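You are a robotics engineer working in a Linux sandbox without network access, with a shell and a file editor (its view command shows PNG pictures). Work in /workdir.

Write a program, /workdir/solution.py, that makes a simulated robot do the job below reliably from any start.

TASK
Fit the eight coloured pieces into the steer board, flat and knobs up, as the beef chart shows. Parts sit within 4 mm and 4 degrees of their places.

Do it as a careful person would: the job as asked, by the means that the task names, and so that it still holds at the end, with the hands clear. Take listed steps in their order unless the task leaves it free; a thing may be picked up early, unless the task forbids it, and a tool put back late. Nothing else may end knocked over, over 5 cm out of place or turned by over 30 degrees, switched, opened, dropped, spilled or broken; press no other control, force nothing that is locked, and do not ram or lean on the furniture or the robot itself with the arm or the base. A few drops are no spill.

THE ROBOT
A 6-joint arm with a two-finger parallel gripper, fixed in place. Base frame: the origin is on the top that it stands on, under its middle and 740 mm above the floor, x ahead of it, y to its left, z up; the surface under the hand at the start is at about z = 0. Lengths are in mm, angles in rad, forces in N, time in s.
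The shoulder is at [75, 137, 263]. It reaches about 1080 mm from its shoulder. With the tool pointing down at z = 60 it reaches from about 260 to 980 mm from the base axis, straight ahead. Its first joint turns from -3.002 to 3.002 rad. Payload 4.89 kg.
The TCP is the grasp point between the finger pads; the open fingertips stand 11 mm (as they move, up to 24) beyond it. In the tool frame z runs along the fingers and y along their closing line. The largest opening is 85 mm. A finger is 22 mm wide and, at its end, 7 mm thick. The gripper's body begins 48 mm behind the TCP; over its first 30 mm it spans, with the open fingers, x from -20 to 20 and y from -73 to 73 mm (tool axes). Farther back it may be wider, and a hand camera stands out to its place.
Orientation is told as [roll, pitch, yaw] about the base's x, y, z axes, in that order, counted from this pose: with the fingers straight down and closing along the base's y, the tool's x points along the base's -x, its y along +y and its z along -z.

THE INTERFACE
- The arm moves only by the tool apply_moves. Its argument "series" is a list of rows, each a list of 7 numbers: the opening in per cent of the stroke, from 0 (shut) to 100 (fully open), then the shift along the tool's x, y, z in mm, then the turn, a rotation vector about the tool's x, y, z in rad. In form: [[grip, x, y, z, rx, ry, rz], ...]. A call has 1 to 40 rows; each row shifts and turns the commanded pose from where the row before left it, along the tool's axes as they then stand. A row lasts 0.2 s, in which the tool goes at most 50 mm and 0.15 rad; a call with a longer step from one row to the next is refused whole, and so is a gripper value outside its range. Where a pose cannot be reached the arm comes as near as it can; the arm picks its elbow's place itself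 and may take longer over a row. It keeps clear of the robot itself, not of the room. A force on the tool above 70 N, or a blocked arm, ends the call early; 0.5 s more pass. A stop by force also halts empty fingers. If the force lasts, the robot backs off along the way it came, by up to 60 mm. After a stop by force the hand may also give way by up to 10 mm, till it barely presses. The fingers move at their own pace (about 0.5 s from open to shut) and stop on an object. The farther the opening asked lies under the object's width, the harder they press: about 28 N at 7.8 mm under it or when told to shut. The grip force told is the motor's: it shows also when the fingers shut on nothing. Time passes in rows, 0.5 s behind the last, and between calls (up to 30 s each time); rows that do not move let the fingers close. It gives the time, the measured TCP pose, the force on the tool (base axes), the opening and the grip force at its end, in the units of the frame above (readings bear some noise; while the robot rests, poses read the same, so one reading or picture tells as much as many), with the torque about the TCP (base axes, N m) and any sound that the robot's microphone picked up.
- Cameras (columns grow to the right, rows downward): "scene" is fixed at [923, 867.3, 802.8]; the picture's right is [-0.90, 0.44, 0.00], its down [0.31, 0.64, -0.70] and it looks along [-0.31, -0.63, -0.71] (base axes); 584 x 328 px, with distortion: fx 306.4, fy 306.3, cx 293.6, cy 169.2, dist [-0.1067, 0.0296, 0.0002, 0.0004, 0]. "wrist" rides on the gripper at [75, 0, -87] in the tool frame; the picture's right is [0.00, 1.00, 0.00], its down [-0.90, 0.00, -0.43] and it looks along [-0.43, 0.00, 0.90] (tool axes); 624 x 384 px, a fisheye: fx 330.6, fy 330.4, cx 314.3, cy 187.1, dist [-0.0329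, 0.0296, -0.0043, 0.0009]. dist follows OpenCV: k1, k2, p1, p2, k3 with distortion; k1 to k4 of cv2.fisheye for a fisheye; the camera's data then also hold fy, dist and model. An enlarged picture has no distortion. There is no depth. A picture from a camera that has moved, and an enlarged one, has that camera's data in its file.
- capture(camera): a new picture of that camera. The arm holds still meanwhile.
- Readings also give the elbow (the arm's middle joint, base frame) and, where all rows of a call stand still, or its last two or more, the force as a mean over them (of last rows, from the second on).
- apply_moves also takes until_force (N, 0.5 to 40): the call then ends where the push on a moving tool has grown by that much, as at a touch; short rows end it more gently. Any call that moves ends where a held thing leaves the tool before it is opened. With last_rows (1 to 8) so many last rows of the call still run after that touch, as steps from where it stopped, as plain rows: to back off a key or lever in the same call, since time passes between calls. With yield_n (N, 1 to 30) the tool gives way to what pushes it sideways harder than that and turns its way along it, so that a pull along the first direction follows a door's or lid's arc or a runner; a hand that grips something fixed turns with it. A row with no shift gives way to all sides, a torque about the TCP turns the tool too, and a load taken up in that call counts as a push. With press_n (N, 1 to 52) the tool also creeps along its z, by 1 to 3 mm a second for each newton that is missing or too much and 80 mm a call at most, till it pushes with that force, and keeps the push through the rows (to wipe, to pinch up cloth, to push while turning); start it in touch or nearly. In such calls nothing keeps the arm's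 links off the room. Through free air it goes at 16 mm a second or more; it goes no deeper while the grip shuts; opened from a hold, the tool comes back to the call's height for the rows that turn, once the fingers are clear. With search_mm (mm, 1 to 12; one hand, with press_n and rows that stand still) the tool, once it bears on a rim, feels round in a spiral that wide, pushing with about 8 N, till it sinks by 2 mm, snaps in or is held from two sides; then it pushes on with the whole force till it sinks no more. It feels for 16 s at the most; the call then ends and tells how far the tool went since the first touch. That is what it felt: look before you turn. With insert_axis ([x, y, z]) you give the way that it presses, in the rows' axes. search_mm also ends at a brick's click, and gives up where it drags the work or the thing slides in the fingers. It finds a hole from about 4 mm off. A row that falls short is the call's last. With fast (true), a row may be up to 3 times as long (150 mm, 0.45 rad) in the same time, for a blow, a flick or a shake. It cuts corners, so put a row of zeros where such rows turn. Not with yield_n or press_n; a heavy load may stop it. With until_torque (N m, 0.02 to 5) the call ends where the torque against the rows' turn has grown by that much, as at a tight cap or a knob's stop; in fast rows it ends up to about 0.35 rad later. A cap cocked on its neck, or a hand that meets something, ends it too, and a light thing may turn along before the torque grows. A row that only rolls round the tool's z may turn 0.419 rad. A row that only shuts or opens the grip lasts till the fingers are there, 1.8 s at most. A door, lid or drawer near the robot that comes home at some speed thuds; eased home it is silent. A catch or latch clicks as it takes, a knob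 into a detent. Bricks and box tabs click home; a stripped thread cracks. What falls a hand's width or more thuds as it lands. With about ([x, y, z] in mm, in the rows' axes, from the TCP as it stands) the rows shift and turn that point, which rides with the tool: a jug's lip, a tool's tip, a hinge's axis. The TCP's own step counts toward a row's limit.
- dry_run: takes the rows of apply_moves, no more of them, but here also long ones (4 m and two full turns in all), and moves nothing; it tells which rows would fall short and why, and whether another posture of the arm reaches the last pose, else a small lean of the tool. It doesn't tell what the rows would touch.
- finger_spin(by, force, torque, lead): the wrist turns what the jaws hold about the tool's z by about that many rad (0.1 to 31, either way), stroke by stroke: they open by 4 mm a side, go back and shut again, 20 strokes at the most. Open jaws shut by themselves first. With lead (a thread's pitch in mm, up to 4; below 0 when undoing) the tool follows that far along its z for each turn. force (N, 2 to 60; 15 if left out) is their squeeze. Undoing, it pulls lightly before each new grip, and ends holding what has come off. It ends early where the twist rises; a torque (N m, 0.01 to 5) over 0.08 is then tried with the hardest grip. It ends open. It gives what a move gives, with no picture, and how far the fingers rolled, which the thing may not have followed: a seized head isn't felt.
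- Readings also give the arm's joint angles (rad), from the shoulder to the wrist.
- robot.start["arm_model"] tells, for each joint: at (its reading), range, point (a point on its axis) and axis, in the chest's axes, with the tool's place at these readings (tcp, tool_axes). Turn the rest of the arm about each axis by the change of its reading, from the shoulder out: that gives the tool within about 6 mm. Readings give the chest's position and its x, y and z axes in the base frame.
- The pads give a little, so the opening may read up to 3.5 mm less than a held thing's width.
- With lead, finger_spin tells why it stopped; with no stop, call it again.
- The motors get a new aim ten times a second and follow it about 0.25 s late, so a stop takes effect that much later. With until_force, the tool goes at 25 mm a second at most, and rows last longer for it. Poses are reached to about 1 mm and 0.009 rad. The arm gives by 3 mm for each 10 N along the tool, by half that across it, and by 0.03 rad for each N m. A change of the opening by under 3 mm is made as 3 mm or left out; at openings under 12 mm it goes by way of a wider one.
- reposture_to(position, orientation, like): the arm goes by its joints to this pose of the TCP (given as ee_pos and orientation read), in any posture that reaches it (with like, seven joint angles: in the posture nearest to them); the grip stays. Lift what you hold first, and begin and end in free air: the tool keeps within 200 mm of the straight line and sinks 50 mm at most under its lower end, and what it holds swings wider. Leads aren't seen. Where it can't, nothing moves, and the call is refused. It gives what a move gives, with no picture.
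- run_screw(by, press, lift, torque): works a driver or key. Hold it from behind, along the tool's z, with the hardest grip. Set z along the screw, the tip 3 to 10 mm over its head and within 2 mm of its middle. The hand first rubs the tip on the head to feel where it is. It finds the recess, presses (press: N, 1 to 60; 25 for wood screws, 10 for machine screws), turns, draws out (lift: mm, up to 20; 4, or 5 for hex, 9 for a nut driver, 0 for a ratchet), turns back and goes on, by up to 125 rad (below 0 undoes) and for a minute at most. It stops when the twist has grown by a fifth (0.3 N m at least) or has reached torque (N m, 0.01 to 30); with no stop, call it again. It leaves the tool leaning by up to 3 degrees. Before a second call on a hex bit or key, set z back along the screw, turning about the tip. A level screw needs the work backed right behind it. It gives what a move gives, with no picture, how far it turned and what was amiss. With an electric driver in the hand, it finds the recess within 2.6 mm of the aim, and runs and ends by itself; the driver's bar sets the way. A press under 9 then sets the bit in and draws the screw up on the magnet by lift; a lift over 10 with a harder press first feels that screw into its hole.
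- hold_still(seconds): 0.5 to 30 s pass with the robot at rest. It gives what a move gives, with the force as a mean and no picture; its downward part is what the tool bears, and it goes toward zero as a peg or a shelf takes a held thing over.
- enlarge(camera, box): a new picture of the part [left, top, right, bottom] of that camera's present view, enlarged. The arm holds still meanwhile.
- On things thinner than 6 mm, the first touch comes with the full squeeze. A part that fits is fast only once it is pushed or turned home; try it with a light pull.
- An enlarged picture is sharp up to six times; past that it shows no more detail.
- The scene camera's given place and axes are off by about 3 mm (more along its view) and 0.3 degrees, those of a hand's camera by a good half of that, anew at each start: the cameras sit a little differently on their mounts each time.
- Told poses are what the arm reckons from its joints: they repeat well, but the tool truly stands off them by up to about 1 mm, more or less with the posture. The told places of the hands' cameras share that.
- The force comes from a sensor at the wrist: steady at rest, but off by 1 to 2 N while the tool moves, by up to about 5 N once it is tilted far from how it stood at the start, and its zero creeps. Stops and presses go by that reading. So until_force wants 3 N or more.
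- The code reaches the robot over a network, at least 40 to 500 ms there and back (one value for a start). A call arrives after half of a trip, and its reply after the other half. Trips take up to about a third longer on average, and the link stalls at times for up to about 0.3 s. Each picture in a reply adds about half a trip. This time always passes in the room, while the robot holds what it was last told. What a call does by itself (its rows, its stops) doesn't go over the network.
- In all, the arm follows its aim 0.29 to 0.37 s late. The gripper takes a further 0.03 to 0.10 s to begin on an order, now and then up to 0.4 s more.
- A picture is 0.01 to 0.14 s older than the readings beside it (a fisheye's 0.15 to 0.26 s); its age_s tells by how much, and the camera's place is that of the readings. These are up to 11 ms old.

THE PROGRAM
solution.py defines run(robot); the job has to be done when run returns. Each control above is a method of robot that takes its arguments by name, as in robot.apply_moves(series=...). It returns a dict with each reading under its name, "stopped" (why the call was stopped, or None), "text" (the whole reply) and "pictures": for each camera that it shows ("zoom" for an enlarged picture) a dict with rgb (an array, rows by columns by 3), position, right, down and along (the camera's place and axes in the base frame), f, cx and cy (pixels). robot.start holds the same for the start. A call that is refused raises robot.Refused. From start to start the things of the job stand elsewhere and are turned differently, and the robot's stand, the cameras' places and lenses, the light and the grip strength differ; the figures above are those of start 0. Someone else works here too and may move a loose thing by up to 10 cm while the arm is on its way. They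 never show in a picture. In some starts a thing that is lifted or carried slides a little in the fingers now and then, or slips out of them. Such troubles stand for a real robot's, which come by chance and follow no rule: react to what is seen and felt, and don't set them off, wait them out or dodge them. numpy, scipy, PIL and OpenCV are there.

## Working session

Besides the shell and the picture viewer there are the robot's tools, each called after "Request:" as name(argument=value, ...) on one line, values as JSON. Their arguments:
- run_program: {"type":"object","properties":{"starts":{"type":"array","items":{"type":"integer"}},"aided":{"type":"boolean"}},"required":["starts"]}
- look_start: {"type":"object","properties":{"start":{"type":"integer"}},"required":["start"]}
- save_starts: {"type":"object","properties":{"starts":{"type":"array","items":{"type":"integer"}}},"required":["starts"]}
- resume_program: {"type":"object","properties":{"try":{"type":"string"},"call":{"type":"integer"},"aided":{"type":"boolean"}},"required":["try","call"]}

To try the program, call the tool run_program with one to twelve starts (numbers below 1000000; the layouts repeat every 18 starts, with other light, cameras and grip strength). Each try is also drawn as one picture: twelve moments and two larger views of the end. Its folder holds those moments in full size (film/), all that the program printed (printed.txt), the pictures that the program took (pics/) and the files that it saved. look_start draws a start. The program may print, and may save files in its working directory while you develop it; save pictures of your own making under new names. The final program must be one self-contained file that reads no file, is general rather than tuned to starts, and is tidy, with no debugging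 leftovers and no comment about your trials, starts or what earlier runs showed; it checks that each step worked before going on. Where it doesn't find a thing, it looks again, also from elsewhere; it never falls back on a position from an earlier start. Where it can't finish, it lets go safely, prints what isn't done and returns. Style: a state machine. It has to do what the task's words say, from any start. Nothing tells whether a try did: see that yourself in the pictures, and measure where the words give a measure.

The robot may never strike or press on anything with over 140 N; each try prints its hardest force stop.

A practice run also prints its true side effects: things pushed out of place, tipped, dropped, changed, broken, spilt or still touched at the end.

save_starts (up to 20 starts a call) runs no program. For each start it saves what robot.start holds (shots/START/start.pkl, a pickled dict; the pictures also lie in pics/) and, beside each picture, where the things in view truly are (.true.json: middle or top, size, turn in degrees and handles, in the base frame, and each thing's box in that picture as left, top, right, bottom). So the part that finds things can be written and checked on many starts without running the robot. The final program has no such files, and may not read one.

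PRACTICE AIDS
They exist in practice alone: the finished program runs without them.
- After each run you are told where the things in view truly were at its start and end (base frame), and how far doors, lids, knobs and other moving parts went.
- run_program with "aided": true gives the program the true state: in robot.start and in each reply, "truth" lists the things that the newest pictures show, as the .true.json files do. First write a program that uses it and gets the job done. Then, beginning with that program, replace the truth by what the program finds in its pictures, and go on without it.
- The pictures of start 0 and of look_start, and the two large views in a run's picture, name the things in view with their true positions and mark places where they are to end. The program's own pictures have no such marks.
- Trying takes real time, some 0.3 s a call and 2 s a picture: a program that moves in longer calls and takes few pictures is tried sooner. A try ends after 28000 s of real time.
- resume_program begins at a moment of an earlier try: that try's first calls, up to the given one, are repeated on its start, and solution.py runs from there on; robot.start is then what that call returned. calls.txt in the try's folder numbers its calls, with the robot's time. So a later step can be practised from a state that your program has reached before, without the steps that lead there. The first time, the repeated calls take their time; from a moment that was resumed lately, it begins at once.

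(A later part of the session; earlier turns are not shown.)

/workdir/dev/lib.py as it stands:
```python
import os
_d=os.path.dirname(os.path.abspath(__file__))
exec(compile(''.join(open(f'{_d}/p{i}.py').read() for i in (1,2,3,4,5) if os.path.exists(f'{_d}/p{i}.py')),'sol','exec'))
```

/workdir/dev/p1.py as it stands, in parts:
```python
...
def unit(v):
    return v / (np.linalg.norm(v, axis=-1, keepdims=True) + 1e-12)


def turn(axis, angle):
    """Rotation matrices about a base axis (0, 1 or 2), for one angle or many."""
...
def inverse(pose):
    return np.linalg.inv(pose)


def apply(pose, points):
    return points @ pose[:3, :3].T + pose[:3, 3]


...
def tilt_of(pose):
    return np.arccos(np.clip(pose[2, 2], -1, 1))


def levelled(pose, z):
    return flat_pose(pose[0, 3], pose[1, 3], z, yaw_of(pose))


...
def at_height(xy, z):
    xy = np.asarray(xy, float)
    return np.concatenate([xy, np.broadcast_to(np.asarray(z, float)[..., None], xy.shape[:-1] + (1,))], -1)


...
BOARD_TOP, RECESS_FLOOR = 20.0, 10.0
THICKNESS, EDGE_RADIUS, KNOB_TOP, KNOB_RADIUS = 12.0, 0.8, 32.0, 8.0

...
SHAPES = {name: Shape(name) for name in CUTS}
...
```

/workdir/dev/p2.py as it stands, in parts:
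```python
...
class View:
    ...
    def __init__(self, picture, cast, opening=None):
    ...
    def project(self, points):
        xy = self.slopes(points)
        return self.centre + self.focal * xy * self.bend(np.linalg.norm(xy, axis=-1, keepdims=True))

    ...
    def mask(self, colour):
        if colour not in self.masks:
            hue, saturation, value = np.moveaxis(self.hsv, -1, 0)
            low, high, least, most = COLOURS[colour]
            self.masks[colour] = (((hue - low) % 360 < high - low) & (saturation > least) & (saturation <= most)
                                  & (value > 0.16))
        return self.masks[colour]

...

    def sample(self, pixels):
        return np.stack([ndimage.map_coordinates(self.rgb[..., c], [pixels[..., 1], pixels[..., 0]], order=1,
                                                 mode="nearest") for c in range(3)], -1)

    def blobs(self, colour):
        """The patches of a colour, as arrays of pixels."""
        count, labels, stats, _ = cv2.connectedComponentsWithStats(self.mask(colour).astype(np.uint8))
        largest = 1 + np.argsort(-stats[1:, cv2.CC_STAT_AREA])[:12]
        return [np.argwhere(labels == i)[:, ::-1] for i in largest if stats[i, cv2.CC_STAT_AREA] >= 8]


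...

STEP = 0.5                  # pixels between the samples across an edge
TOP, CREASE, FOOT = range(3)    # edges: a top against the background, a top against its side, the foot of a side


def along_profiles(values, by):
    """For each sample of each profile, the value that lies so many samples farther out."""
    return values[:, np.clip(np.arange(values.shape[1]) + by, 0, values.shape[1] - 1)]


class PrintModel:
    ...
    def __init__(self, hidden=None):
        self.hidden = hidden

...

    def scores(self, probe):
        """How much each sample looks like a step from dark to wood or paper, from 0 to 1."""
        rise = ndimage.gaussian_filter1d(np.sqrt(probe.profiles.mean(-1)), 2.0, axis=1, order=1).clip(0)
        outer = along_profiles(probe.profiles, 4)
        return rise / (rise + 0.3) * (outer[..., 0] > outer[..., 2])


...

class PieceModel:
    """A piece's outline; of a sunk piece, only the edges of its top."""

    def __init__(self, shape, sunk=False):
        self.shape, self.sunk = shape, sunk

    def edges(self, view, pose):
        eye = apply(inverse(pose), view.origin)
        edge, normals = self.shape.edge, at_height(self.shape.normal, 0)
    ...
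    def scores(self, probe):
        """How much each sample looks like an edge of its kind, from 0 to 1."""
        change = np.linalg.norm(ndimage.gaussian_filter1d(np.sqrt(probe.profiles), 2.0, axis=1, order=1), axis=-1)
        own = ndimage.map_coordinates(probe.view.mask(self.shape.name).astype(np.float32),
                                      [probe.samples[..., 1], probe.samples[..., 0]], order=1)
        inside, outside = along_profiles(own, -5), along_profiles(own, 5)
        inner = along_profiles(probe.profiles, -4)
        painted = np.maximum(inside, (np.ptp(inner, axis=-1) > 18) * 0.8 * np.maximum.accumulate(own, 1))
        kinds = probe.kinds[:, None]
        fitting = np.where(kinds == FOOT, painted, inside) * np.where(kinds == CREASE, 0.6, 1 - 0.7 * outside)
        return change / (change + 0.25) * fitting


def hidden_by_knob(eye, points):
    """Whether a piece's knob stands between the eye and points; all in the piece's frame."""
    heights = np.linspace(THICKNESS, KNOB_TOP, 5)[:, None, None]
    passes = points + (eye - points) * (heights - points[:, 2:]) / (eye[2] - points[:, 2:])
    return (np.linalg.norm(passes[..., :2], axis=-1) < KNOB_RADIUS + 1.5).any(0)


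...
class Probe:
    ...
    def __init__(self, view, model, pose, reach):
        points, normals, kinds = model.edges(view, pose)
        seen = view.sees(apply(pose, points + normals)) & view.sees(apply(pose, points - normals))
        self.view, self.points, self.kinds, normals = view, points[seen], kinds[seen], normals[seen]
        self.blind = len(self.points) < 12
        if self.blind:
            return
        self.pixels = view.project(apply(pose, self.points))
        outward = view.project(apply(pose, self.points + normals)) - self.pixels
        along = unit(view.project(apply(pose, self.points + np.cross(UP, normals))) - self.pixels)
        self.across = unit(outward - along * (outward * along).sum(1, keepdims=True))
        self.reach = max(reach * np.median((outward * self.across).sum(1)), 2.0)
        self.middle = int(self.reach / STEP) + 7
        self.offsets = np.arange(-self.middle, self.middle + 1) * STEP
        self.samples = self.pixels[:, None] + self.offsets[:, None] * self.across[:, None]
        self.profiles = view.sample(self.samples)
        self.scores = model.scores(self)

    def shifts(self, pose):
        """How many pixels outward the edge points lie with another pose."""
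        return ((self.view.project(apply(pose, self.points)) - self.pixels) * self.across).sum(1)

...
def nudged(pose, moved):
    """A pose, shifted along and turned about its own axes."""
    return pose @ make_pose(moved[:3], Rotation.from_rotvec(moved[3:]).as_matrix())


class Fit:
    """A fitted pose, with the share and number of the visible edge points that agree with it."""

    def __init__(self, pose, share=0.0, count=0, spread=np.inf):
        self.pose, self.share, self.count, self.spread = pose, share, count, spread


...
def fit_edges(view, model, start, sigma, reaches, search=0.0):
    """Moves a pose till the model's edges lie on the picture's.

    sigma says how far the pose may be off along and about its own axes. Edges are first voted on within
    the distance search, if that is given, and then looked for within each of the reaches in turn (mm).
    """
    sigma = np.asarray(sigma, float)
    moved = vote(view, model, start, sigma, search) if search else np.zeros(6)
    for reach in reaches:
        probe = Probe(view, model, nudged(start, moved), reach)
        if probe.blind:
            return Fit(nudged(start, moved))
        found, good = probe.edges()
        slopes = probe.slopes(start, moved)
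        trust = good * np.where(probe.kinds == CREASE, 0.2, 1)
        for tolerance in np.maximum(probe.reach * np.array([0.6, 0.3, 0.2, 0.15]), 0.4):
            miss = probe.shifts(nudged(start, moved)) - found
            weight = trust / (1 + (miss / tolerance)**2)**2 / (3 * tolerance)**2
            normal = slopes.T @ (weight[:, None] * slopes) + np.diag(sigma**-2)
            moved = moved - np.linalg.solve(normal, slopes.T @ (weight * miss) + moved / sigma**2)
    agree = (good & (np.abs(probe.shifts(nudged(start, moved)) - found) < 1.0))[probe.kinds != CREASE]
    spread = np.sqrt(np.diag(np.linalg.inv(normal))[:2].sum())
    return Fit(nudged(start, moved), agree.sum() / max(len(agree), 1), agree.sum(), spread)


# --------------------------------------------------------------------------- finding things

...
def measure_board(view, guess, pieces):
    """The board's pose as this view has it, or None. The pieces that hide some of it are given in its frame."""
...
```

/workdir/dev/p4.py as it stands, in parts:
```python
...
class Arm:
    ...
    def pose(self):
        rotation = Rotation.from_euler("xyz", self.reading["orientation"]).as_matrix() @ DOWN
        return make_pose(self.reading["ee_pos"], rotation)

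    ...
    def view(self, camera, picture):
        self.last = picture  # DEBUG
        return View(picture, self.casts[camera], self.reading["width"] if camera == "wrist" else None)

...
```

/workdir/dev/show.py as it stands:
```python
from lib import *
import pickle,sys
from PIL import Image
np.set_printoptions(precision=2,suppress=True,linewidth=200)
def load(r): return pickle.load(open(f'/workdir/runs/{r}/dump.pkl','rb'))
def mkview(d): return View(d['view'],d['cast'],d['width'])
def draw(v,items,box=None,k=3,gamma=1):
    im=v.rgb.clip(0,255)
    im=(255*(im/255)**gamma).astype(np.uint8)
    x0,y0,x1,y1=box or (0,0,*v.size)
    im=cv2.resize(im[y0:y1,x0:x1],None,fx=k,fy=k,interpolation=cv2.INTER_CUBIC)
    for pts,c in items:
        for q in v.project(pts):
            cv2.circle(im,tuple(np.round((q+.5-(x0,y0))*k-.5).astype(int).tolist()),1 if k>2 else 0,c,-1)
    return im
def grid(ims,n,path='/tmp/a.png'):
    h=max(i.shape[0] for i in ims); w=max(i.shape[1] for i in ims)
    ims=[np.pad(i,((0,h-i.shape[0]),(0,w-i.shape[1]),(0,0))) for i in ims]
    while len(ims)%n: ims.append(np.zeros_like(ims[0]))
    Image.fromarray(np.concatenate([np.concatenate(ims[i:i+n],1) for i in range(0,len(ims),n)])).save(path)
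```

```bash
cd /workdir/dev; python - <<'E'
s=open('p2.py').read()
old=s[s.index('        own = ndimage.map_coordinates(probe.view.mask'):s.index('def hidden_by_knob')]
new='''        view, mask = probe.view, probe.view.mask(self.shape.name).astype(np.float32)
        tops = view.project(apply(probe.pose, at_height(probe.points[:, :2], THICKNESS)))
        to_top = ((tops - probe.pixels) * probe.across).sum(1) * (probe.kinds == FOOT) - 5 * STEP
        on_top = probe.samples + (to_top[:, None] * probe.across)[:, None]
        inside, outside = interpolate(mask, on_top), interpolate(mask, probe.samples + 5 * STEP * probe.across[:, None])
        lit = along_profiles(probe.profiles.max(-1), -4) > 0.3 * 255 * interpolate(view.hsv[..., 2], on_top)
        fitting = inside * lit * np.where(probe.kinds[:, None] == CREASE, 1, 1 - 0.7 * outside)
        return change / (change + 0.25) * fitting


'''
s=s.replace(old,new)
old=s[s.index('    def sample(self'):s.index('    def blobs(self')]
s=s.replace(old,'')
s=s.replace('''def along_profiles(''','''def interpolate(image, pixels):
    return ndimage.map_coordinates(image, [pixels[..., 1], pixels[..., 0]], order=1, mode="nearest")


def along_profiles(''')
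s=s.replace("self.profiles = view.sample(self.samples)","self.profiles = np.stack([interpolate(view.rgb[..., c], self.samples) for c in range(3)], -1)")
s=s.replace("self.view, self.points, self.kinds, normals = view, points[seen], kinds[seen], normals[seen]","self.view, self.pose, self.points, self.kinds, normals = view, pose, points[seen], kinds[seen], normals[seen]")
old=s[s.index('    agree = (good &'):s.index('# --------------------------------------------------------------------------- finding things')]
new='''    miss = probe.shifts(nudged(start, moved)) - found
    agree = good & (np.abs(miss) < 1.0)
    global LAST; LAST = (probe, miss, good)  # DEBUG
    return Fit(nudged(start, moved), agree.mean(), agree.sum(), (good * np.exp(-(miss / 0.7)**2)).sum())


'''
s=s.replace(old,new)
s=s.replace('''    def __init__(self, pose, share=0.0, count=0, spread=np.inf):
        self.pose, self.share, self.count, self.spread = pose, share, count, spread''','''    def __init__(self, pose, share=0.0, count=0, support=0.0):
        self.pose, self.share, self.count, self.support = pose, share, count, support''')
open('p2.py','w').write(s)
E
cat > v3.py <<'E'
from show import *
import lib
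def tilt(P): return np.degrees(tilt_of(P))
for r in sys.argv[1:]:
  D=load(r)
  for d in D:
    if d['kind']!='sight': continue
    T={t['name'].split()[0]:t for t in d['truth']}; t=T.get(d['shape'])
    v=mkview(d); sh=SHAPES[d['shape']]
    b=measure_board(v,d['board'],[(sh,inverse(d['board'])@d['held'],0)]+[(SHAPES[n],p,9) for n,p in d['seated'].items()])
    e=b.pose@inverse(levelled(b.pose,0))@d['held']; m=PieceModel(sh)
    firm = fit_edges(v, m, e, [2, 2, 0.2, 0.002, 0.002, 0.03], [1.5, 1], search=7)
    free = fit_edges(v, m, e, [4, 4, 4, 0.12, 0.12, 0.1], [2, 1.5, 1], search=14)
    o=[]
    for f in (firm,free):
        h=inverse(b.pose)@f.pose
        o.append(f"{f.share:.2f}/{f.support:3.0f} {(inverse(e)@f.pose)[:3,3].round(1)} t{tilt(h):.1f}")
    print(round(d['time']),d['shape'][:4],round(d['held'][2,3]),'true t',t['tilt'],'dz',round(t['centre'][2]-16-d['held'][2,3]),*o,f"{free.support/firm.support:.2f}")
E
python v3.py 013_start17 013_start7 | tr -s ' '
```

```text
64 roun 56 true t 1 dz 1 0.98/252 [ 0.3 -1.7 0. ] t0.6 0.93/248 [ 0.2 -1.7 0.2] t0.7 0.99
68 roun 26 true t 0 dz 1 0.98/255 [0. 0.2 0.1] t0.3 0.96/256 [-0.1 0.3 0.3] t0.2 1.00
72 roun 25 true t 1 dz 1 0.99/261 [-0. 0.1 0.1] t0.1 0.98/262 [-0.1 0.2 0.2] t0.7 1.00
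136 chuc 56 true t 0 dz 0 0.72/177 [-0.6 -1.7 -0.1] t0.4 0.72/182 [-0.6 -1.7 -0.4] t0.1 1.03
140 chuc 26 true t 0 dz 0 0.81/202 [-0.3 0.1 -0.1] t0.4 0.81/203 [-0.2 0.1 -0.2] t0.6 1.01
173 sirl 56 true t 0 dz 0 0.92/142 [ 1.2 -0.5 0. ] t0.2 0.92/146 [ 0.9 -0.5 0.1] t1.4 1.03
177 sirl 26 true t 0 dz 0 0.81/125 [ 0.1 0.2 -0. ] t0.2 0.81/127 [ 0.2 0.3 -0.1] t0.5 1.01
210 rib 56 true t 0 dz -1 0.81/143 [-0.2 -1.6 -0. ] t0.1 0.81/139 [-0.1 -1.5 -0.2] t0.6 0.97
214 rib 25 true t 0 dz 1 0.95/189 [-0.2 0.5 0.1] t0.0 0.95/189 [-0.2 0.4 0.3] t0.2 1.00
246 loin 58 true t 0 dz 0 0.71/ 96 [ 1.2 -1.4 -0. ] t0.4 0.66/ 94 [ 1.2 -1.4 0.1] t2.5 0.97
250 loin 26 true t 0 dz 1 0.73/103 [-0.2 0.3 0. ] t0.3 0.72/103 [-0.2 0.3 -0. ] t0.2 1.00
284 bris 55 true t 0 dz 0 0.84/ 99 [ 1.2 -0.4 -0. ] t0.2 0.92/112 [ 0.8 -0.3 0.1] t2.0 1.13
288 bris 26 true t 1 dz 0 0.90/111 [-0.2 -0.3 -0. ] t0.5 1.00/122 [ 0.2 -0.3 -0.5] t0.7 1.10
292 bris 26 true t 0 dz 0 0.93/116 [-0.1 -0.1 -0. ] t0.2 0.97/124 [ 0.2 -0.1 -0.4] t1.0 1.07
330 flan 56 true t 0 dz 0 0.94/137 [ 0.1 -0.5 -0. ] t0.3 0.93/137 [ 0.1 -0.4 -0.1] t0.7 1.00
334 flan 26 true t 0 dz 0 0.99/147 [-0.1 -0.2 0. ] t0.4 0.99/148 [-0. -0.2 0. ] t0.7 1.01
375 plat 55 true t 1 dz 1 0.86/109 [ 0.9 -0.3 0. ] t0.5 0.86/129 [ 0.6 -0.1 0.9] t0.6 1.18
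379 plat 26 true t 0 dz 1 1.00/147 [-0.1 0.3 0. ] t0.2 1.00/153 [-0.3 0.5 0.6] t1.5 1.04
381 plat 57 true t 0 dz -2 0.74/105 [-4.2 0.7 -0. ] t2.7 0.87/131 [-3.1 0.4 -1.9] t0.5 1.25
382 plat 56 true t 1 dz 0 0.88/131 [0. 0.1 0. ] t0.2 0.89/128 [0. 0.1 0.2] t0.6 0.98
386 plat 26 true t 1 dz 0 1.00/141 [ 0. -0.4 0.1] t0.3 1.00/154 [-0.2 -0.3 0.6] t0.4 1.09
388 plat 57 true t 0 dz -2 0.68/103 [-4.1 0.7 -0. ] t2.0 0.86/132 [-3.4 0.6 -1.6] t0.3 1.29
390 plat 56 true t 1 dz 0 0.88/130 [-0.5 0.1 0. ] t0.2 0.87/129 [-0.6 0.2 0.3] t0.8 0.99
394 plat 26 true t 1 dz 0 1.00/144 [ 0.2 -0.5 0.1] t0.5 0.99/149 [-0. -0.4 0.6] t0.3 1.03
396 plat 57 true t 1 dz -1 0.74/115 [-4.4 0.2 -0. ] t1.8 0.87/129 [-3.9 0.2 -0.8] t0.4 1.12
397 plat 57 true t 0 dz -1 0.87/132 [0.1 0. 0. ] t0.1 0.86/131 [0.1 0.1 0.1] t0.4 0.99
401 plat 27 true t 0 dz -1 0.94/137 [-0.1 -0.3 0. ] t0.6 0.91/142 [-0.6 -0.1 0.8] t1.6 1.03
409 plat 26 true t 1 dz 0 0.98/142 [ 0.3 -0.3 0. ] t0.1 0.99/147 [-0.1 -0.1 0.8] t0.5 1.04
452 plat 54 true t 0 dz 0 0.95/145 [ 0.2 -0.5 0. ] t0.4 0.92/145 [ 0.2 -0.5 -0.1] t0.5 1.00
456 plat 26 true t 0 dz 0 0.92/135 [ 0.1 -0.3 0. ] t0.4 0.95/142 [-0.2 -0.2 0.6] t0.9 1.05
458 plat 57 true t 0 dz -2 0.70/102 [-4.3 0.2 -0. ] t1.8 0.92/147 [-3.6 0.1 -1.3] t0.2 1.43
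459 plat 56 true t 0 dz 0 0.94/148 [-0.1 0.3 0. ] t0.1 0.94/149 [-0.1 0.3 0.1] t0.3 1.00
463 plat 26 true t 0 dz 0 0.97/150 [-0.1 -0.2 0.1] t0.1 0.97/151 [-0.2 -0.3 0.3] t0.8 1.00
465 plat 57 true t 0 dz -1 0.70/101 [-4.1 0.3 -0. ] t2.1 0.90/140 [-3.5 0.3 -1.1] t0.5 1.39
467 plat 56 true t 1 dz 0 0.91/144 [-0.2 0. 0. ] t0.2 0.92/147 [-0.2 0.1 0.2] t0.5 1.02
470 plat 26 true t 1 dz 0 0.95/138 [ 0.2 -0.5 0.1] t0.2 0.94/138 [-0.1 -0.5 0.5] t0.8 1.01
472 plat 57 true t 0 dz -2 0.64/ 99 [-4.2 0.7 -0. ] t2.2 0.89/140 [-3.5 0.6 -1.3] t0.4 1.41
474 plat 56 true t 1 dz 0 0.91/142 [-0.2 -0.3 0.1] t0.3 0.94/149 [-0.2 -0.3 0.3] t0.5 1.05
478 plat 26 true t 1 dz 0 0.96/148 [-0.2 0.2 -0. ] t0.2 0.96/148 [-0.2 0.2 -0. ] t0.2 1.00
520 plat 56 true t 11 dz -12 0.26/ 31 [-4.1 4.5 -0. ] t0.3 0.93/137 [ 0.2 3.9 -9.8] t10.3 4.40
523 plat 56 true t 3 dz -3 0.77/103 [-0.2 -0.1 -0. ] t0.7 0.97/154 [-0.4 -0.7 -2.1] t2.9 1.51
524 plat 56 true t 1 dz 0 0.96/161 [-0.3 -0. -0. ] t0.1 0.96/160 [-0.3 -0. -0. ] t0.7 0.99
567 flan 56 true t 4 dz 0 0.60/ 97 [ 0.4 0.4 -0. ] t0.3 0.98/152 [ 1.1 0.8 -0.4] t4.0 1.57
569 flan 56 true t 1 dz 1 0.98/155 [ 0.1 0. -0. ] t0.4 0.97/154 [ 0.1 0.1 -0.1] t0.6 1.00
573 flan 26 true t 0 dz 0 0.97/156 [ 0.1 0.5 -0. ] t0.3 0.97/160 [ 0.2 0.5 -0.1] t0.3 1.03
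603 plat 56 true t 0 dz 0 0.98/146 [ 0.4 -0.1 0.1] t0.1 0.95/144 [ 0.3 -0.1 0.4] t0.2 0.99
607 plat 26 true t 0 dz 0 0.88/129 [ 0.2 -0.4 -0. ] t0.1 0.78/124 [-0.5 -0.1 1.2] t1.6 0.96
609 plat 57 true t 0 dz -2 0.69/101 [-0. 0.4 -0. ] t1.0 0.87/135 [ 0.5 0.1 -1.3] t0.8 1.34
610 plat 56 true t 1 dz 0 0.87/133 [0.4 0.2 0.1] t0.3 0.91/135 [0.3 0.2 0.3] t0.6 1.02
614 plat 27 true t 1 dz -1 0.91/121 [ 0. -0.5 0.1] t0.2 0.79/127 [-0.5 -0.4 0.9] t0.8 1.05
616 plat 57 true t 1 dz -1 0.61/ 96 [-3.9 0.4 -0. ] t2.5 0.87/137 [-3. 0.3 -1.3] t0.3 1.42
618 plat 56 true t 1 dz 0 0.88/137 [-0. 0. -0.] t0.4 0.88/140 [-0. 0. -0.] t0.2 1.02
622 plat 26 true t 1 dz -1 0.80/119 [-0.1 -0.5 -0. ] t0.1 0.95/146 [ 0. 0.7 -0.4] t1.3 1.23
623 plat 57 true t 1 dz 0 0.89/132 [-0.1 -0.5 0.1] t1.8 0.92/141 [-0.2 -0.6 0.3] t0.3 1.07
627 plat 26 true t 2 dz 1 0.94/131 [ 0.1 -0.5 0.1] t0.2 0.92/142 [-0.1 -0.5 0.4] t1.8 1.08
629 plat 26 true t 1 dz 0 0.92/141 [ 0.1 0.4 -0. ] t0.3 0.96/145 [ 0.2 0.4 -0.1] t0.4 1.03
673 plat 56 true t 3 dz -1 0.95/119 [-0.5 0.4 -0. ] t0.2 0.94/152 [-0.1 0.7 -0.8] t3.0 1.28
677 plat 26 true t 3 dz -2 0.87/112 [-0.4 0.4 -0. ] t0.5 0.98/159 [ 0.1 0.7 -1. ] t3.6 1.42
678 plat 26 true t 3 dz -1 0.84/119 [-4.6 0.1 -0.1] t0.3 0.90/133 [-3.4 0.5 -0.8] t4.7 1.12
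685 plat 26 true t 3 dz -1 0.93/125 [-4.1 -0.1 -0. ] t0.1 0.90/143 [-3.3 0.2 -0.8] t3.4 1.14
689 plat 57 true t 10 dz -1 0.46/ 68 [-5.8 -1. 0. ] t0.1 0.88/127 [-7.4 -1.2 0.9] t6.3 1.88
690 plat 56 true t 7 dz -1 0.64/104 [ 0.5 -0.4 0. ] t0.3 0.94/141 [-0.3 -0.7 -0.5] t3.9 1.36
694 plat 26 true t 7 dz -1 0.55/ 94 [-3.7 -0.6 0. ] t0.5 0.72/113 [-3.3 0.6 -0.8] t2.1 1.20
699 plat 26 true t 7 dz -1 0.50/ 79 [-0.1 0.1 -0. ] t0.1 0.93/141 [-1.3 -0.8 0.3] t4.8 1.78
47 roun 56 true t 0 dz 0 0.99/125 [-1.3 -0.6 -0.1] t0.2 0.99/127 [-1.2 -0.7 -0.4] t0.5 1.01
52 roun 26 true t 0 dz 0 1.00/119 [-0.3 0.1 -0.1] t0.2 1.00/128 [-0.2 -0.2 -0.5] t0.8 1.08
169 sirl 55 true t 0 dz 0 0.69/109 [-0.2 -0.3 -0.1] t0.3 1.00/159 [ 0.2 -0.3 -0.4] t1.6 1.46
174 sirl 25 true t 0 dz 0 0.72/119 [-0. 0.4 -0. ] t0.3 1.00/165 [0.1 0.5 0.4] t2.0 1.39
223 rib 57 true t 1 dz 1 0.72/107 [-0.2 0.7 0. ] t0.4 0.70/127 [-0.5 0.4 1.3] t1.2 1.19
229 rib 25 true t 0 dz 2 0.82/129 [-0.2 -0.2 0. ] t0.1 0.80/148 [-0.4 -0.4 1. ] t0.6 1.15
279 loin 57 true t 0 dz 0 0.98/ 86 [-0.9 -1.2 -0. ] t0.2 0.98/ 85 [-0.9 -1.2 -0.1] t0.2 1.00
284 loin 26 true t 0 dz 0 1.00/ 88 [ 0.4 0. -0. ] t0.3 1.00/ 89 [ 0.4 -0. -0.2] t0.1 1.00
289 loin 27 true t 1 dz 0 1.00/ 87 [-0.2 -0.1 -0. ] t0.3 1.00/ 89 [-0.2 -0.2 -0.2] t0.6 1.02
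337 bris 57 true t 0 dz 0 0.83/ 97 [ 0.2 0.4 -0. ] t0.3 1.00/119 [ 0.4 0.5 -0. ] t1.3 1.22
343 bris 26 true t 0 dz 0 0.88/104 [-0.4 -0.1 -0. ] t0.3 0.99/122 [-0.1 -0.1 -0.3] t1.5 1.17
388 flan 56 true t 0 dz 0 0.79/156 [-1.1 -0.6 -0.1] t0.5 0.78/160 [-1. -0.5 -0.4] t0.5 1.02
394 flan 26 true t 0 dz 0 0.89/190 [-0.2 0.1 -0. ] t0.3 0.88/187 [-0.2 0.1 -0.2] t0.7 0.99
511 plat 55 true t 0 dz 0 0.91/180 [-1.6 -0.3 0. ] t0.3 0.92/192 [-1.5 -0.2 0. ] t0.9 1.06
516 plat 26 true t 0 dz 0 0.99/216 [ 0.4 -0.1 -0.1] t0.3 0.98/213 [ 0.4 -0. -0.2] t0.6 0.99
521 plat 26 true t 0 dz 0 0.98/216 [ 0. 0.3 -0. ] t0.2 0.98/216 [ 0. 0.3 -0.1] t0.4 1.00
579 chuc 55 true t 2 dz -3 0.70/150 [-0.8 -1.1 -0. ] t0.4 0.82/197 [-0.1 -0.7 -3.4] t1.8 1.31
581 chuc 56 true t 0 dz 0 0.87/205 [-0.1 -0.2 -0. ] t0.4 0.87/205 [-0.1 -0.2 -0.1] t0.4 1.00
587 chuc 25 true t 0 dz 0 0.96/224 [ 0. 0.1 -0.1] t0.2 0.96/233 [ 0.1 0.1 -0.3] t0.4 1.04
595 chuc 26 true t 0 dz 0 0.97/228 [-0.2 0. 0. ] t0.1 0.97/239 [-0.2 0. 0. ] t0.2 1.05
598 chuc 26 true t 0 dz 0 0.96/226 [ 0.2 -0.1 -0. ] t0.2 0.97/232 [ 0.2 -0.1 -0. ] t0.1 1.03
```

```bash
cd /workdir/dev; cat > v4.py <<'E'
from show import *
import lib
ims=[]
for r in sys.argv[1:]:
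  D=load(r); last=None
  for d in D:
    if d['kind']!='sight': continue
    T={t['name'].split()[0]:t for t in d['truth']}; t=T.get(d['shape'])
    if t['tilt']>0 or last==(d['shape'],d['held'][2,3]>40): continue
    last=(d['shape'],d['held'][2,3]>40)
    v=mkview(d); sh=SHAPES[d['shape']]
    b=measure_board(v,d['board'],[(sh,inverse(d['board'])@d['held'],0)]+[(SHAPES[n],p,9) for n,p in d['seated'].items()])
    e=b.pose@inverse(levelled(b.pose,0))@d['held']; m=PieceModel(sh)
    if tilt_of(d['held'])>0.012: continue
    firm = fit_edges(v, m, e, [2, 2, 0.2, 0.002, 0.002, 0.03], [1.5, 1], search=7)
    p,miss,good=lib.LAST
    eye=apply(inverse(firm.pose),v.origin)
    print(round(d['time']),d['shape'][:4],round(d['held'][2,3]),*[f"k{k} {(p.kinds==k).sum()} g{good[p.kinds==k].mean():.2f} m{np.median(miss[good&(p.kinds==k)]):.2f}" for k in range(3) if (good&(p.kinds==k)).any()])
    if d['held'][2,3]>40 and len(ims)<12:
        a=np.linspace(0,2*np.pi,40); c=np.c_[np.cos(a),np.sin(a)]
        q=v.project(apply(firm.pose,np.array([0,0,22.]))).astype(int)
        ims.append(draw(v,[(apply(firm.pose,at_height(8*c,31)),(0,255,0)),(apply(firm.pose,at_height(6.5*c,12)),(255,255,0))],(q[0]-40,q[1]-50,q[0]+40,q[1]+50),5,0.6))
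grid(ims,6)
E
python v4.py 013_start17 013_start7 | tr -s ' '
```

```text
68 roun 26 k0 96 g1.00 m-0.10 k1 101 g1.00 m-0.08 k2 101 g1.00 m-0.04
136 chuc 56 k0 63 g0.95 m0.17 k1 103 g0.97 m-1.60 k2 103 g1.00 m0.03
140 chuc 26 k0 63 g1.00 m0.04 k1 103 g1.00 m-1.06 k2 103 g1.00 m0.01
173 sirl 56 k0 66 g1.00 m-0.03 k1 57 g1.00 m0.27 k2 57 g1.00 m0.08
177 sirl 26 k0 66 g1.00 m0.07 k1 57 g1.00 m-0.92 k2 57 g1.00 m0.07
210 rib 56 k0 34 g1.00 m0.01 k1 87 g1.00 m-0.40 k2 100 g0.76 m0.02
214 rib 25 k0 35 g1.00 m-0.11 k1 86 g1.00 m-0.29 k2 99 g1.00 m-0.01
246 loin 58 k0 47 g1.00 m0.09 k1 53 g1.00 m-2.51 k2 53 g1.00 m0.02
250 loin 26 k0 47 g1.00 m-0.01 k1 53 g1.00 m-2.29 k2 53 g1.00 m-0.01
284 bris 55 k0 41 g1.00 m0.13 k1 51 g0.98 m-0.50 k2 51 g1.00 m-0.03
292 bris 26 k0 42 g1.00 m0.03 k1 51 g1.00 m-0.45 k2 51 g1.00 m-0.01
330 flan 56 k0 66 g1.00 m0.06 k1 50 g1.00 m-0.10 k2 50 g1.00 m0.04
334 flan 26 k0 67 g1.00 m-0.04 k1 50 g1.00 m-0.34 k2 50 g1.00 m-0.01
379 plat 26 k0 76 g1.00 m-0.02 k1 46 g1.00 m-0.01 k2 46 g1.00 m-0.01
401 plat 27 k0 76 g1.00 m-0.08 k1 46 g1.00 m-0.07 k2 46 g1.00 m0.00
452 plat 54 k0 80 g1.00 m-0.03 k1 46 g1.00 m-0.37 k2 46 g1.00 m0.03
456 plat 26 k0 81 g1.00 m-0.10 k1 46 g1.00 m-0.22 k2 46 g1.00 m0.01
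463 plat 26 k0 81 g1.00 m-0.12 k1 46 g1.00 m-0.26 k2 46 g1.00 m0.03
573 flan 26 k0 79 g1.00 m0.06 k1 50 g1.00 m-0.32 k2 50 g1.00 m0.01
603 plat 56 k0 80 g1.00 m-0.15 k1 46 g1.00 m-0.47 k2 46 g1.00 m0.03
607 plat 26 k0 79 g1.00 m-0.07 k1 46 g1.00 m-0.38 k2 46 g1.00 m0.06
47 roun 56 k0 132 g1.00 m0.04
52 roun 26 k0 132 g1.00 m0.16
169 sirl 55 k0 66 g1.00 m0.34 k1 57 g1.00 m-1.30 k2 57 g1.00 m0.00
174 sirl 25 k0 67 g1.00 m0.05 k1 57 g1.00 m-1.21 k2 57 g1.00 m0.02
229 rib 25 k0 27 g1.00 m-0.68 k1 83 g1.00 m0.30 k2 88 g1.00 m-0.06
279 loin 57 k0 94 g1.00 m0.01
284 loin 26 k0 94 g1.00 m0.03
337 bris 57 k0 34 g1.00 m0.06 k1 51 g1.00 m-0.92 k2 51 g1.00 m0.01
343 bris 26 k0 34 g1.00 m0.00 k1 51 g1.00 m-0.81 k2 51 g1.00 m-0.02
388 flan 56 k0 25 g1.00 m0.26 k1 110 g1.00 m-0.70 k2 110 g1.00 m0.04
394 flan 26 k0 25 g1.00 m0.08 k1 110 g1.00 m-0.22 k2 110 g1.00 m0.01
511 plat 55 k0 44 g1.00 m-0.06 k1 102 g1.00 m-0.72 k2 102 g1.00 m-0.01
516 plat 26 k0 44 g1.00 m0.09 k1 102 g1.00 m-0.20 k2 102 g1.00 m0.06
581 chuc 56 k0 64 g1.00 m0.04 k1 103 g1.00 m-0.77 k2 103 g1.00 m0.00
587 chuc 25 k0 65 g1.00 m0.18 k1 103 g1.00 m0.08 k2 103 g1.00 m0.02
```

View /tmp/a.png

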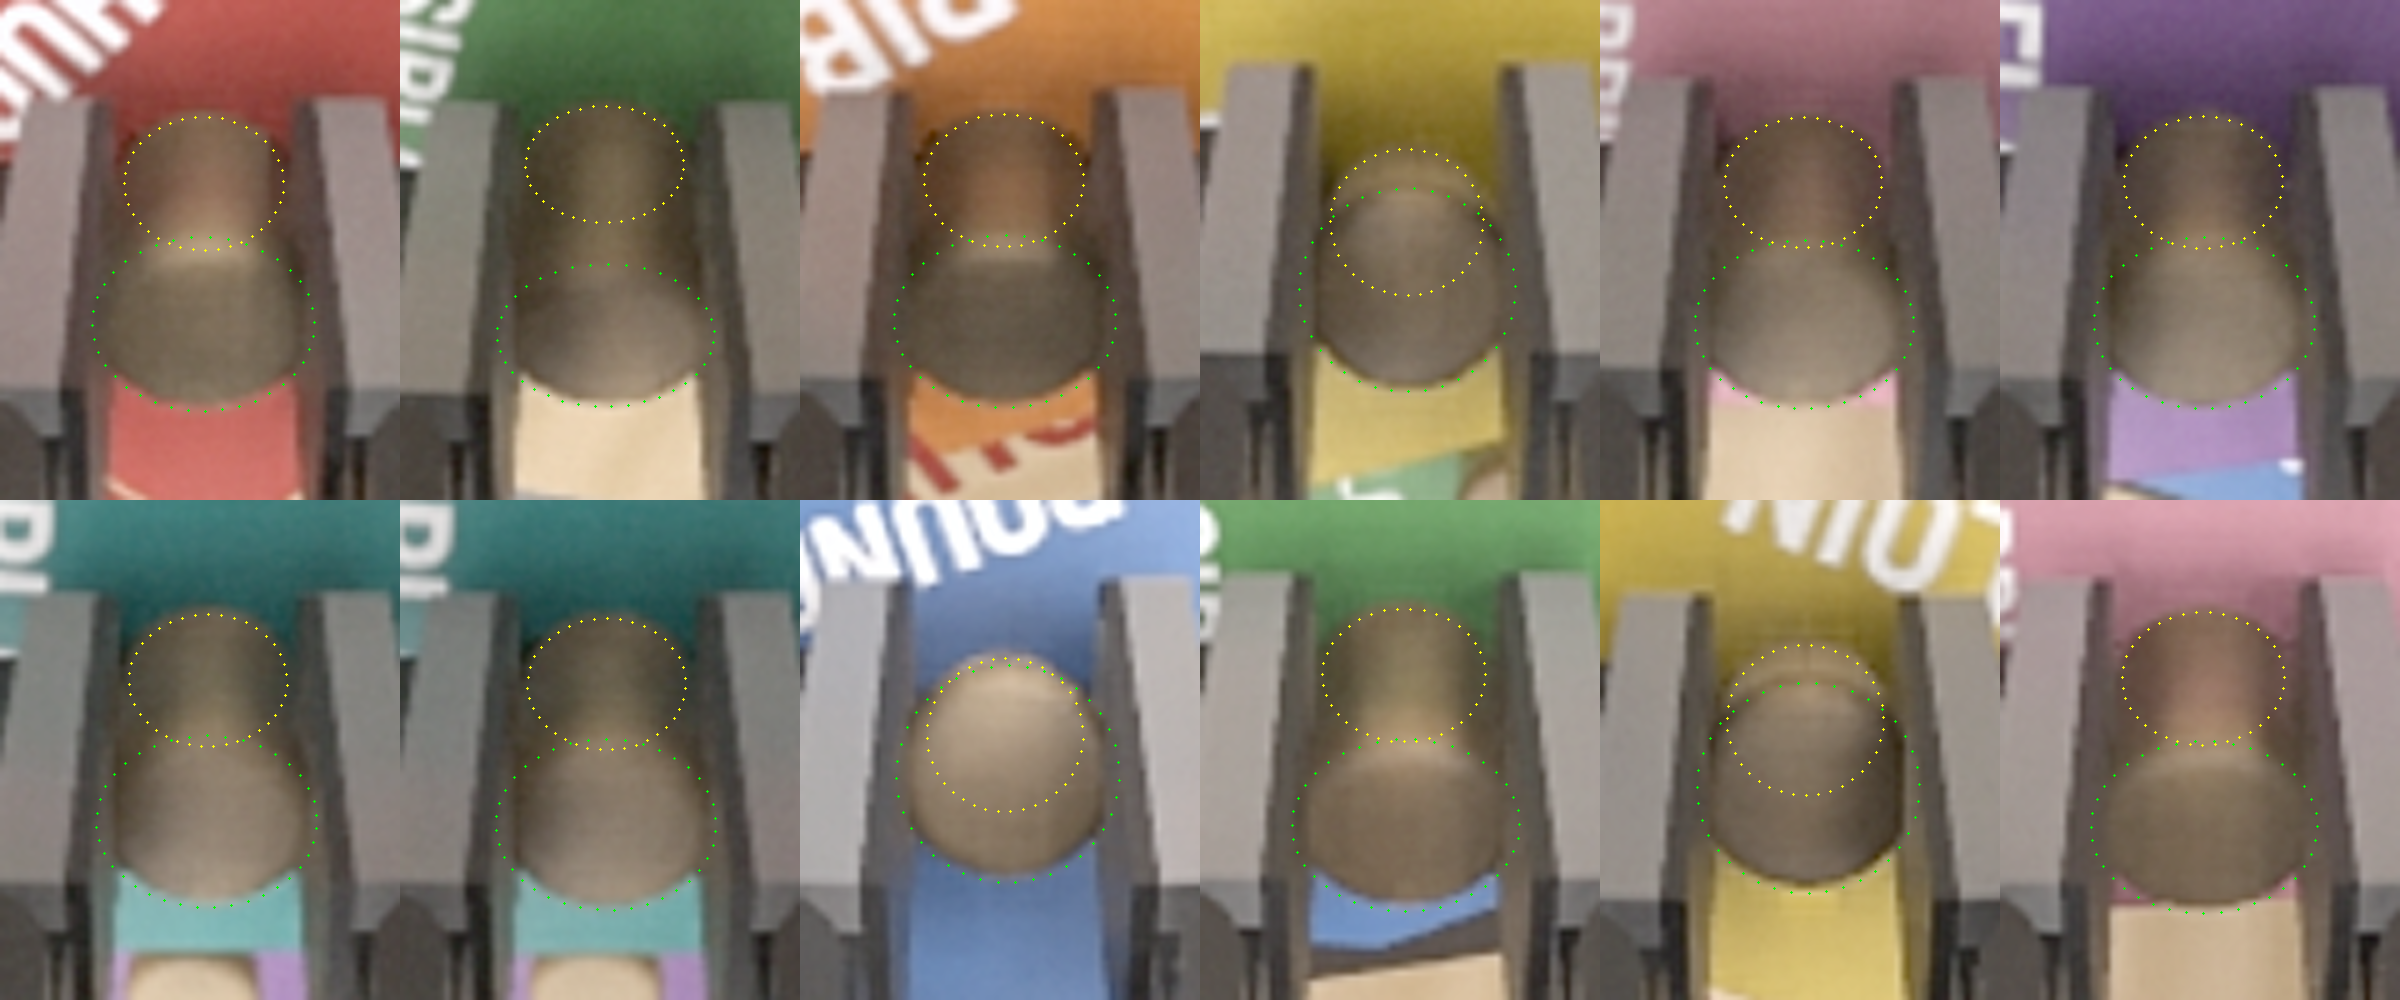

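```bash
cd /workdir/dev; python - <<'E'
s=open('p2.py').read()
old=s[s.index('STEP = 0.5 '):s.index('def interpolate(')]
new='''STEP = 0.5                  # pixels between the samples across an edge
# Kinds of edges: a top against the background, a top against its own side, the foot of a side, a knob's rim.
TOP, CREASE, FOOT, KNOB = range(4)
LEEWAY = np.array([1.0, 3.0, 1.0, 1.0])     # pixels; gloss shifts the look of a crease


'''
s=s.replace(old,new)
old=s[s.index('class PieceModel:'):s.index('    def scores(self, probe):\n        """How much each sample looks like an edge of its kind')]
new='''def rounded_edge(eye, edge, normals, bottom, top, radius):
    """Where an upright side with rounded edges shows against the background, and whether it faces the eye."""
    sight = eye - at_height(edge, top)
    lean = np.arctan2((sight * normals).sum(1), sight[:, 2])
    out, up = radius * (np.cos(lean) - 1), radius * (1 - np.abs(np.sin(lean)))
    return at_height(edge, np.where(lean > 0, bottom + up, top - up)) + out[:, None] * normals, lean > 0


class PieceModel:
    """A piece's outline and the far rim of its knob; of a sunk piece, only the edges of its top."""

    ROUND = turn(2, np.radians(np.arange(0, 360, 5)))[:, :, 0]

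    def __init__(self, shape, sunk=False):
        self.shape, self.sunk = shape, sunk

    def edges(self, view, pose):
        eye = apply(inverse(pose), view.origin)
        edge, normals = self.shape.edge, at_height(self.shape.normal, 0)
        points, near = rounded_edge(eye, edge, normals, 0, THICKNESS, EDGE_RADIUS)
        creases = at_height(edge, THICKNESS - 0.6 * EDGE_RADIUS)
        if self.sunk:
            points, kinds = np.where(near[:, None], creases, points), np.where(near, CREASE, TOP)
        else:
            kinds = np.r_[np.where(near, FOOT, TOP), np.full(near.sum(), CREASE)]
            points, normals = np.r_[points, creases[near]], np.r_[normals, normals[near]]
        free = ~hidden_by_knob(eye, points)
        rim, _ = rounded_edge(eye, KNOB_RADIUS * self.ROUND[:, :2], self.ROUND, THICKNESS, KNOB_TOP, KNOB_ROUNDING)
        far = self.ROUND[:, :2] @ unit(eye[:2]) < -0.6
        return (np.r_[points[free], rim[far]], np.r_[normals[free], self.ROUND[far]],
                np.r_[kinds[free], np.full(far.sum(), KNOB)])

'''
s=s.replace(old,new)
s=s.replace('''        fitting = inside * lit * np.where(probe.kinds[:, None] == CREASE, 1, 1 - 0.7 * outside)
''','''        kinds = probe.kinds[:, None]
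        fitting = np.where(kinds == KNOB, 1 - inside, inside * lit * np.where(kinds == CREASE, 1, 1 - 0.7 * outside))
''')
s=s.replace('''        trust = good * np.where(probe.kinds == CREASE, 0.2, 1)
''','''        leeway = LEEWAY[probe.kinds]
''')
s=s.replace('''            weight = trust / (1 + (miss / tolerance)**2)**2 / (3 * tolerance)**2
''','''            weight = good / (1 + (miss / (tolerance * leeway))**2)**2 / (3 * tolerance * leeway**1.5)**2
''')
s=s.replace('''    miss = probe.shifts(nudged(start, moved)) - found
    agree = good & (np.abs(miss) < 1.0)
    global LAST; LAST = (probe, miss, good)  # DEBUG
''','''    miss = (probe.shifts(nudged(start, moved)) - found) / leeway
    agree = good & (np.abs(miss) < 1.0)
    global LAST; LAST = (probe, miss * leeway, good)  # DEBUG
''')
open('p2.py','w').write(s)
s=open('p1.py').read()
s=s.replace("THICKNESS, EDGE_RADIUS, KNOB_TOP, KNOB_RADIUS = 12.0, 0.8, 32.0, 8.0","THICKNESS, EDGE_RADIUS = 12.0, 0.8\nKNOB_TOP, KNOB_RADIUS, KNOB_ROUNDING = 32.0, 8.0, 2.0")
open('p1.py','w').write(s)
E
sed -i 's/for k in range(3) if/for k in range(4) if/' v4.py; python v4.py 013_start17 013_start7 | tr -s ' '
```

```text
68 roun 26 k0 96 g1.00 m-0.09 k1 101 g1.00 m0.57 k2 101 g1.00 m-0.05 k3 14 g1.00 m-0.22
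136 chuc 56 k0 63 g0.95 m0.15 k1 103 g0.98 m-0.94 k2 103 g1.00 m0.05 k3 14 g1.00 m0.42
140 chuc 26 k0 63 g1.00 m0.03 k1 103 g1.00 m-0.45 k2 103 g1.00 m0.02 k3 14 g1.00 m0.40
173 sirl 56 k0 66 g1.00 m-0.05 k1 57 g1.00 m1.15 k2 57 g1.00 m0.09 k3 15 g1.00 m0.34
177 sirl 26 k0 66 g1.00 m0.07 k1 57 g1.00 m-0.26 k2 57 g1.00 m0.14 k3 14 g1.00 m0.12
210 rib 56 k0 34 g1.00 m-0.01 k1 88 g1.00 m0.32 k2 101 g0.76 m0.00 k3 14 g1.00 m0.45
214 rib 25 k0 35 g1.00 m-0.10 k1 87 g1.00 m0.39 k2 98 g1.00 m-0.03 k3 14 g1.00 m0.03
246 loin 58 k0 47 g1.00 m0.11 k1 53 g1.00 m-2.11 k2 53 g1.00 m-0.01 k3 14 g1.00 m-0.22
250 loin 26 k0 47 g1.00 m0.01 k1 53 g1.00 m-1.76 k2 53 g1.00 m-0.02 k3 14 g1.00 m-0.12
284 bris 55 k0 41 g1.00 m0.10 k1 51 g1.00 m-0.05 k2 51 g1.00 m-0.02 k3 14 g1.00 m0.02
292 bris 26 k0 42 g1.00 m0.04 k1 51 g1.00 m0.32 k2 51 g1.00 m-0.00 k3 14 g1.00 m0.16
330 flan 56 k0 66 g1.00 m0.07 k1 50 g1.00 m0.63 k2 50 g1.00 m0.00 k3 14 g1.00 m-0.02
334 flan 26 k0 67 g1.00 m-0.04 k1 50 g1.00 m0.44 k2 50 g1.00 m-0.03 k3 14 g1.00 m-0.01
379 plat 26 k0 76 g1.00 m-0.02 k1 46 g1.00 m0.64 k2 46 g1.00 m-0.11 k3 14 g1.00 m-0.19
401 plat 27 k0 76 g1.00 m-0.09 k1 46 g1.00 m0.65 k2 46 g1.00 m0.00 k3 13 g1.00 m0.49
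452 plat 54 k0 80 g1.00 m-0.04 k1 46 g1.00 m0.32 k2 46 g1.00 m0.06 k3 14 g1.00 m0.36
456 plat 26 k0 81 g1.00 m-0.11 k1 46 g1.00 m0.52 k2 46 g1.00 m-0.00 k3 14 g1.00 m0.09
463 plat 26 k0 81 g1.00 m-0.12 k1 46 g1.00 m0.55 k2 46 g1.00 m0.05 k3 14 g1.00 m0.53
573 flan 26 k0 79 g1.00 m0.06 k1 50 g1.00 m0.40 k2 50 g1.00 m-0.00 k3 14 g1.00 m0.06
603 plat 56 k0 80 g1.00 m-0.17 k1 46 g1.00 m0.26 k2 46 g1.00 m0.04 k3 14 g1.00 m0.15
607 plat 26 k0 79 g1.00 m-0.08 k1 46 g1.00 m0.29 k2 46 g1.00 m0.01 k3 14 g1.00 m0.04
47 roun 56 k0 132 g1.00 m0.05 k3 13 g1.00 m0.22
52 roun 26 k0 132 g1.00 m0.15 k3 13 g1.00 m0.36
169 sirl 55 k0 66 g1.00 m0.34 k1 57 g1.00 m-0.39 k2 57 g1.00 m0.02 k3 13 g1.00 m0.71
174 sirl 25 k0 67 g1.00 m0.03 k1 57 g1.00 m-0.23 k2 57 g1.00 m0.05 k3 13 g1.00 m0.64
229 rib 25 k0 27 g1.00 m-0.66 k1 83 g1.00 m0.72 k2 88 g1.00 m-0.06 k3 13 g1.00 m-1.21
279 loin 57 k0 94 g1.00 m0.03 k3 13 g1.00 m0.21
284 loin 26 k0 94 g1.00 m0.04 k3 13 g1.00 m0.25
337 bris 57 k0 34 g1.00 m0.05 k1 51 g1.00 m-0.01 k2 51 g1.00 m0.01 k3 14 g1.00 m0.30
343 bris 26 k0 34 g1.00 m0.00 k1 51 g1.00 m0.04 k2 51 g1.00 m-0.01 k3 13 g1.00 m0.42
388 flan 56 k0 25 g1.00 m0.20 k1 110 g1.00 m-0.32 k2 110 g1.00 m0.05 k3 13 g1.00 m0.41
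394 flan 26 k0 26 g1.00 m0.06 k1 110 g1.00 m0.47 k2 110 g0.99 m0.01 k3 13 g1.00 m0.24
511 plat 55 k0 44 g1.00 m-0.06 k1 102 g1.00 m-0.07 k2 102 g1.00 m-0.02 k3 13 g1.00 m0.31
516 plat 26 k0 44 g1.00 m0.09 k1 102 g1.00 m0.43 k2 102 g1.00 m0.04 k3 13 g1.00 m0.15
581 chuc 56 k0 65 g1.00 m0.02 k1 103 g1.00 m-0.16 k2 103 g1.00 m0.00 k3 14 g1.00 m0.14
587 chuc 25 k0 65 g1.00 m0.14 k1 103 g1.00 m0.71 k2 103 g1.00 m0.04 k3 13 g1.00 m0.47
```

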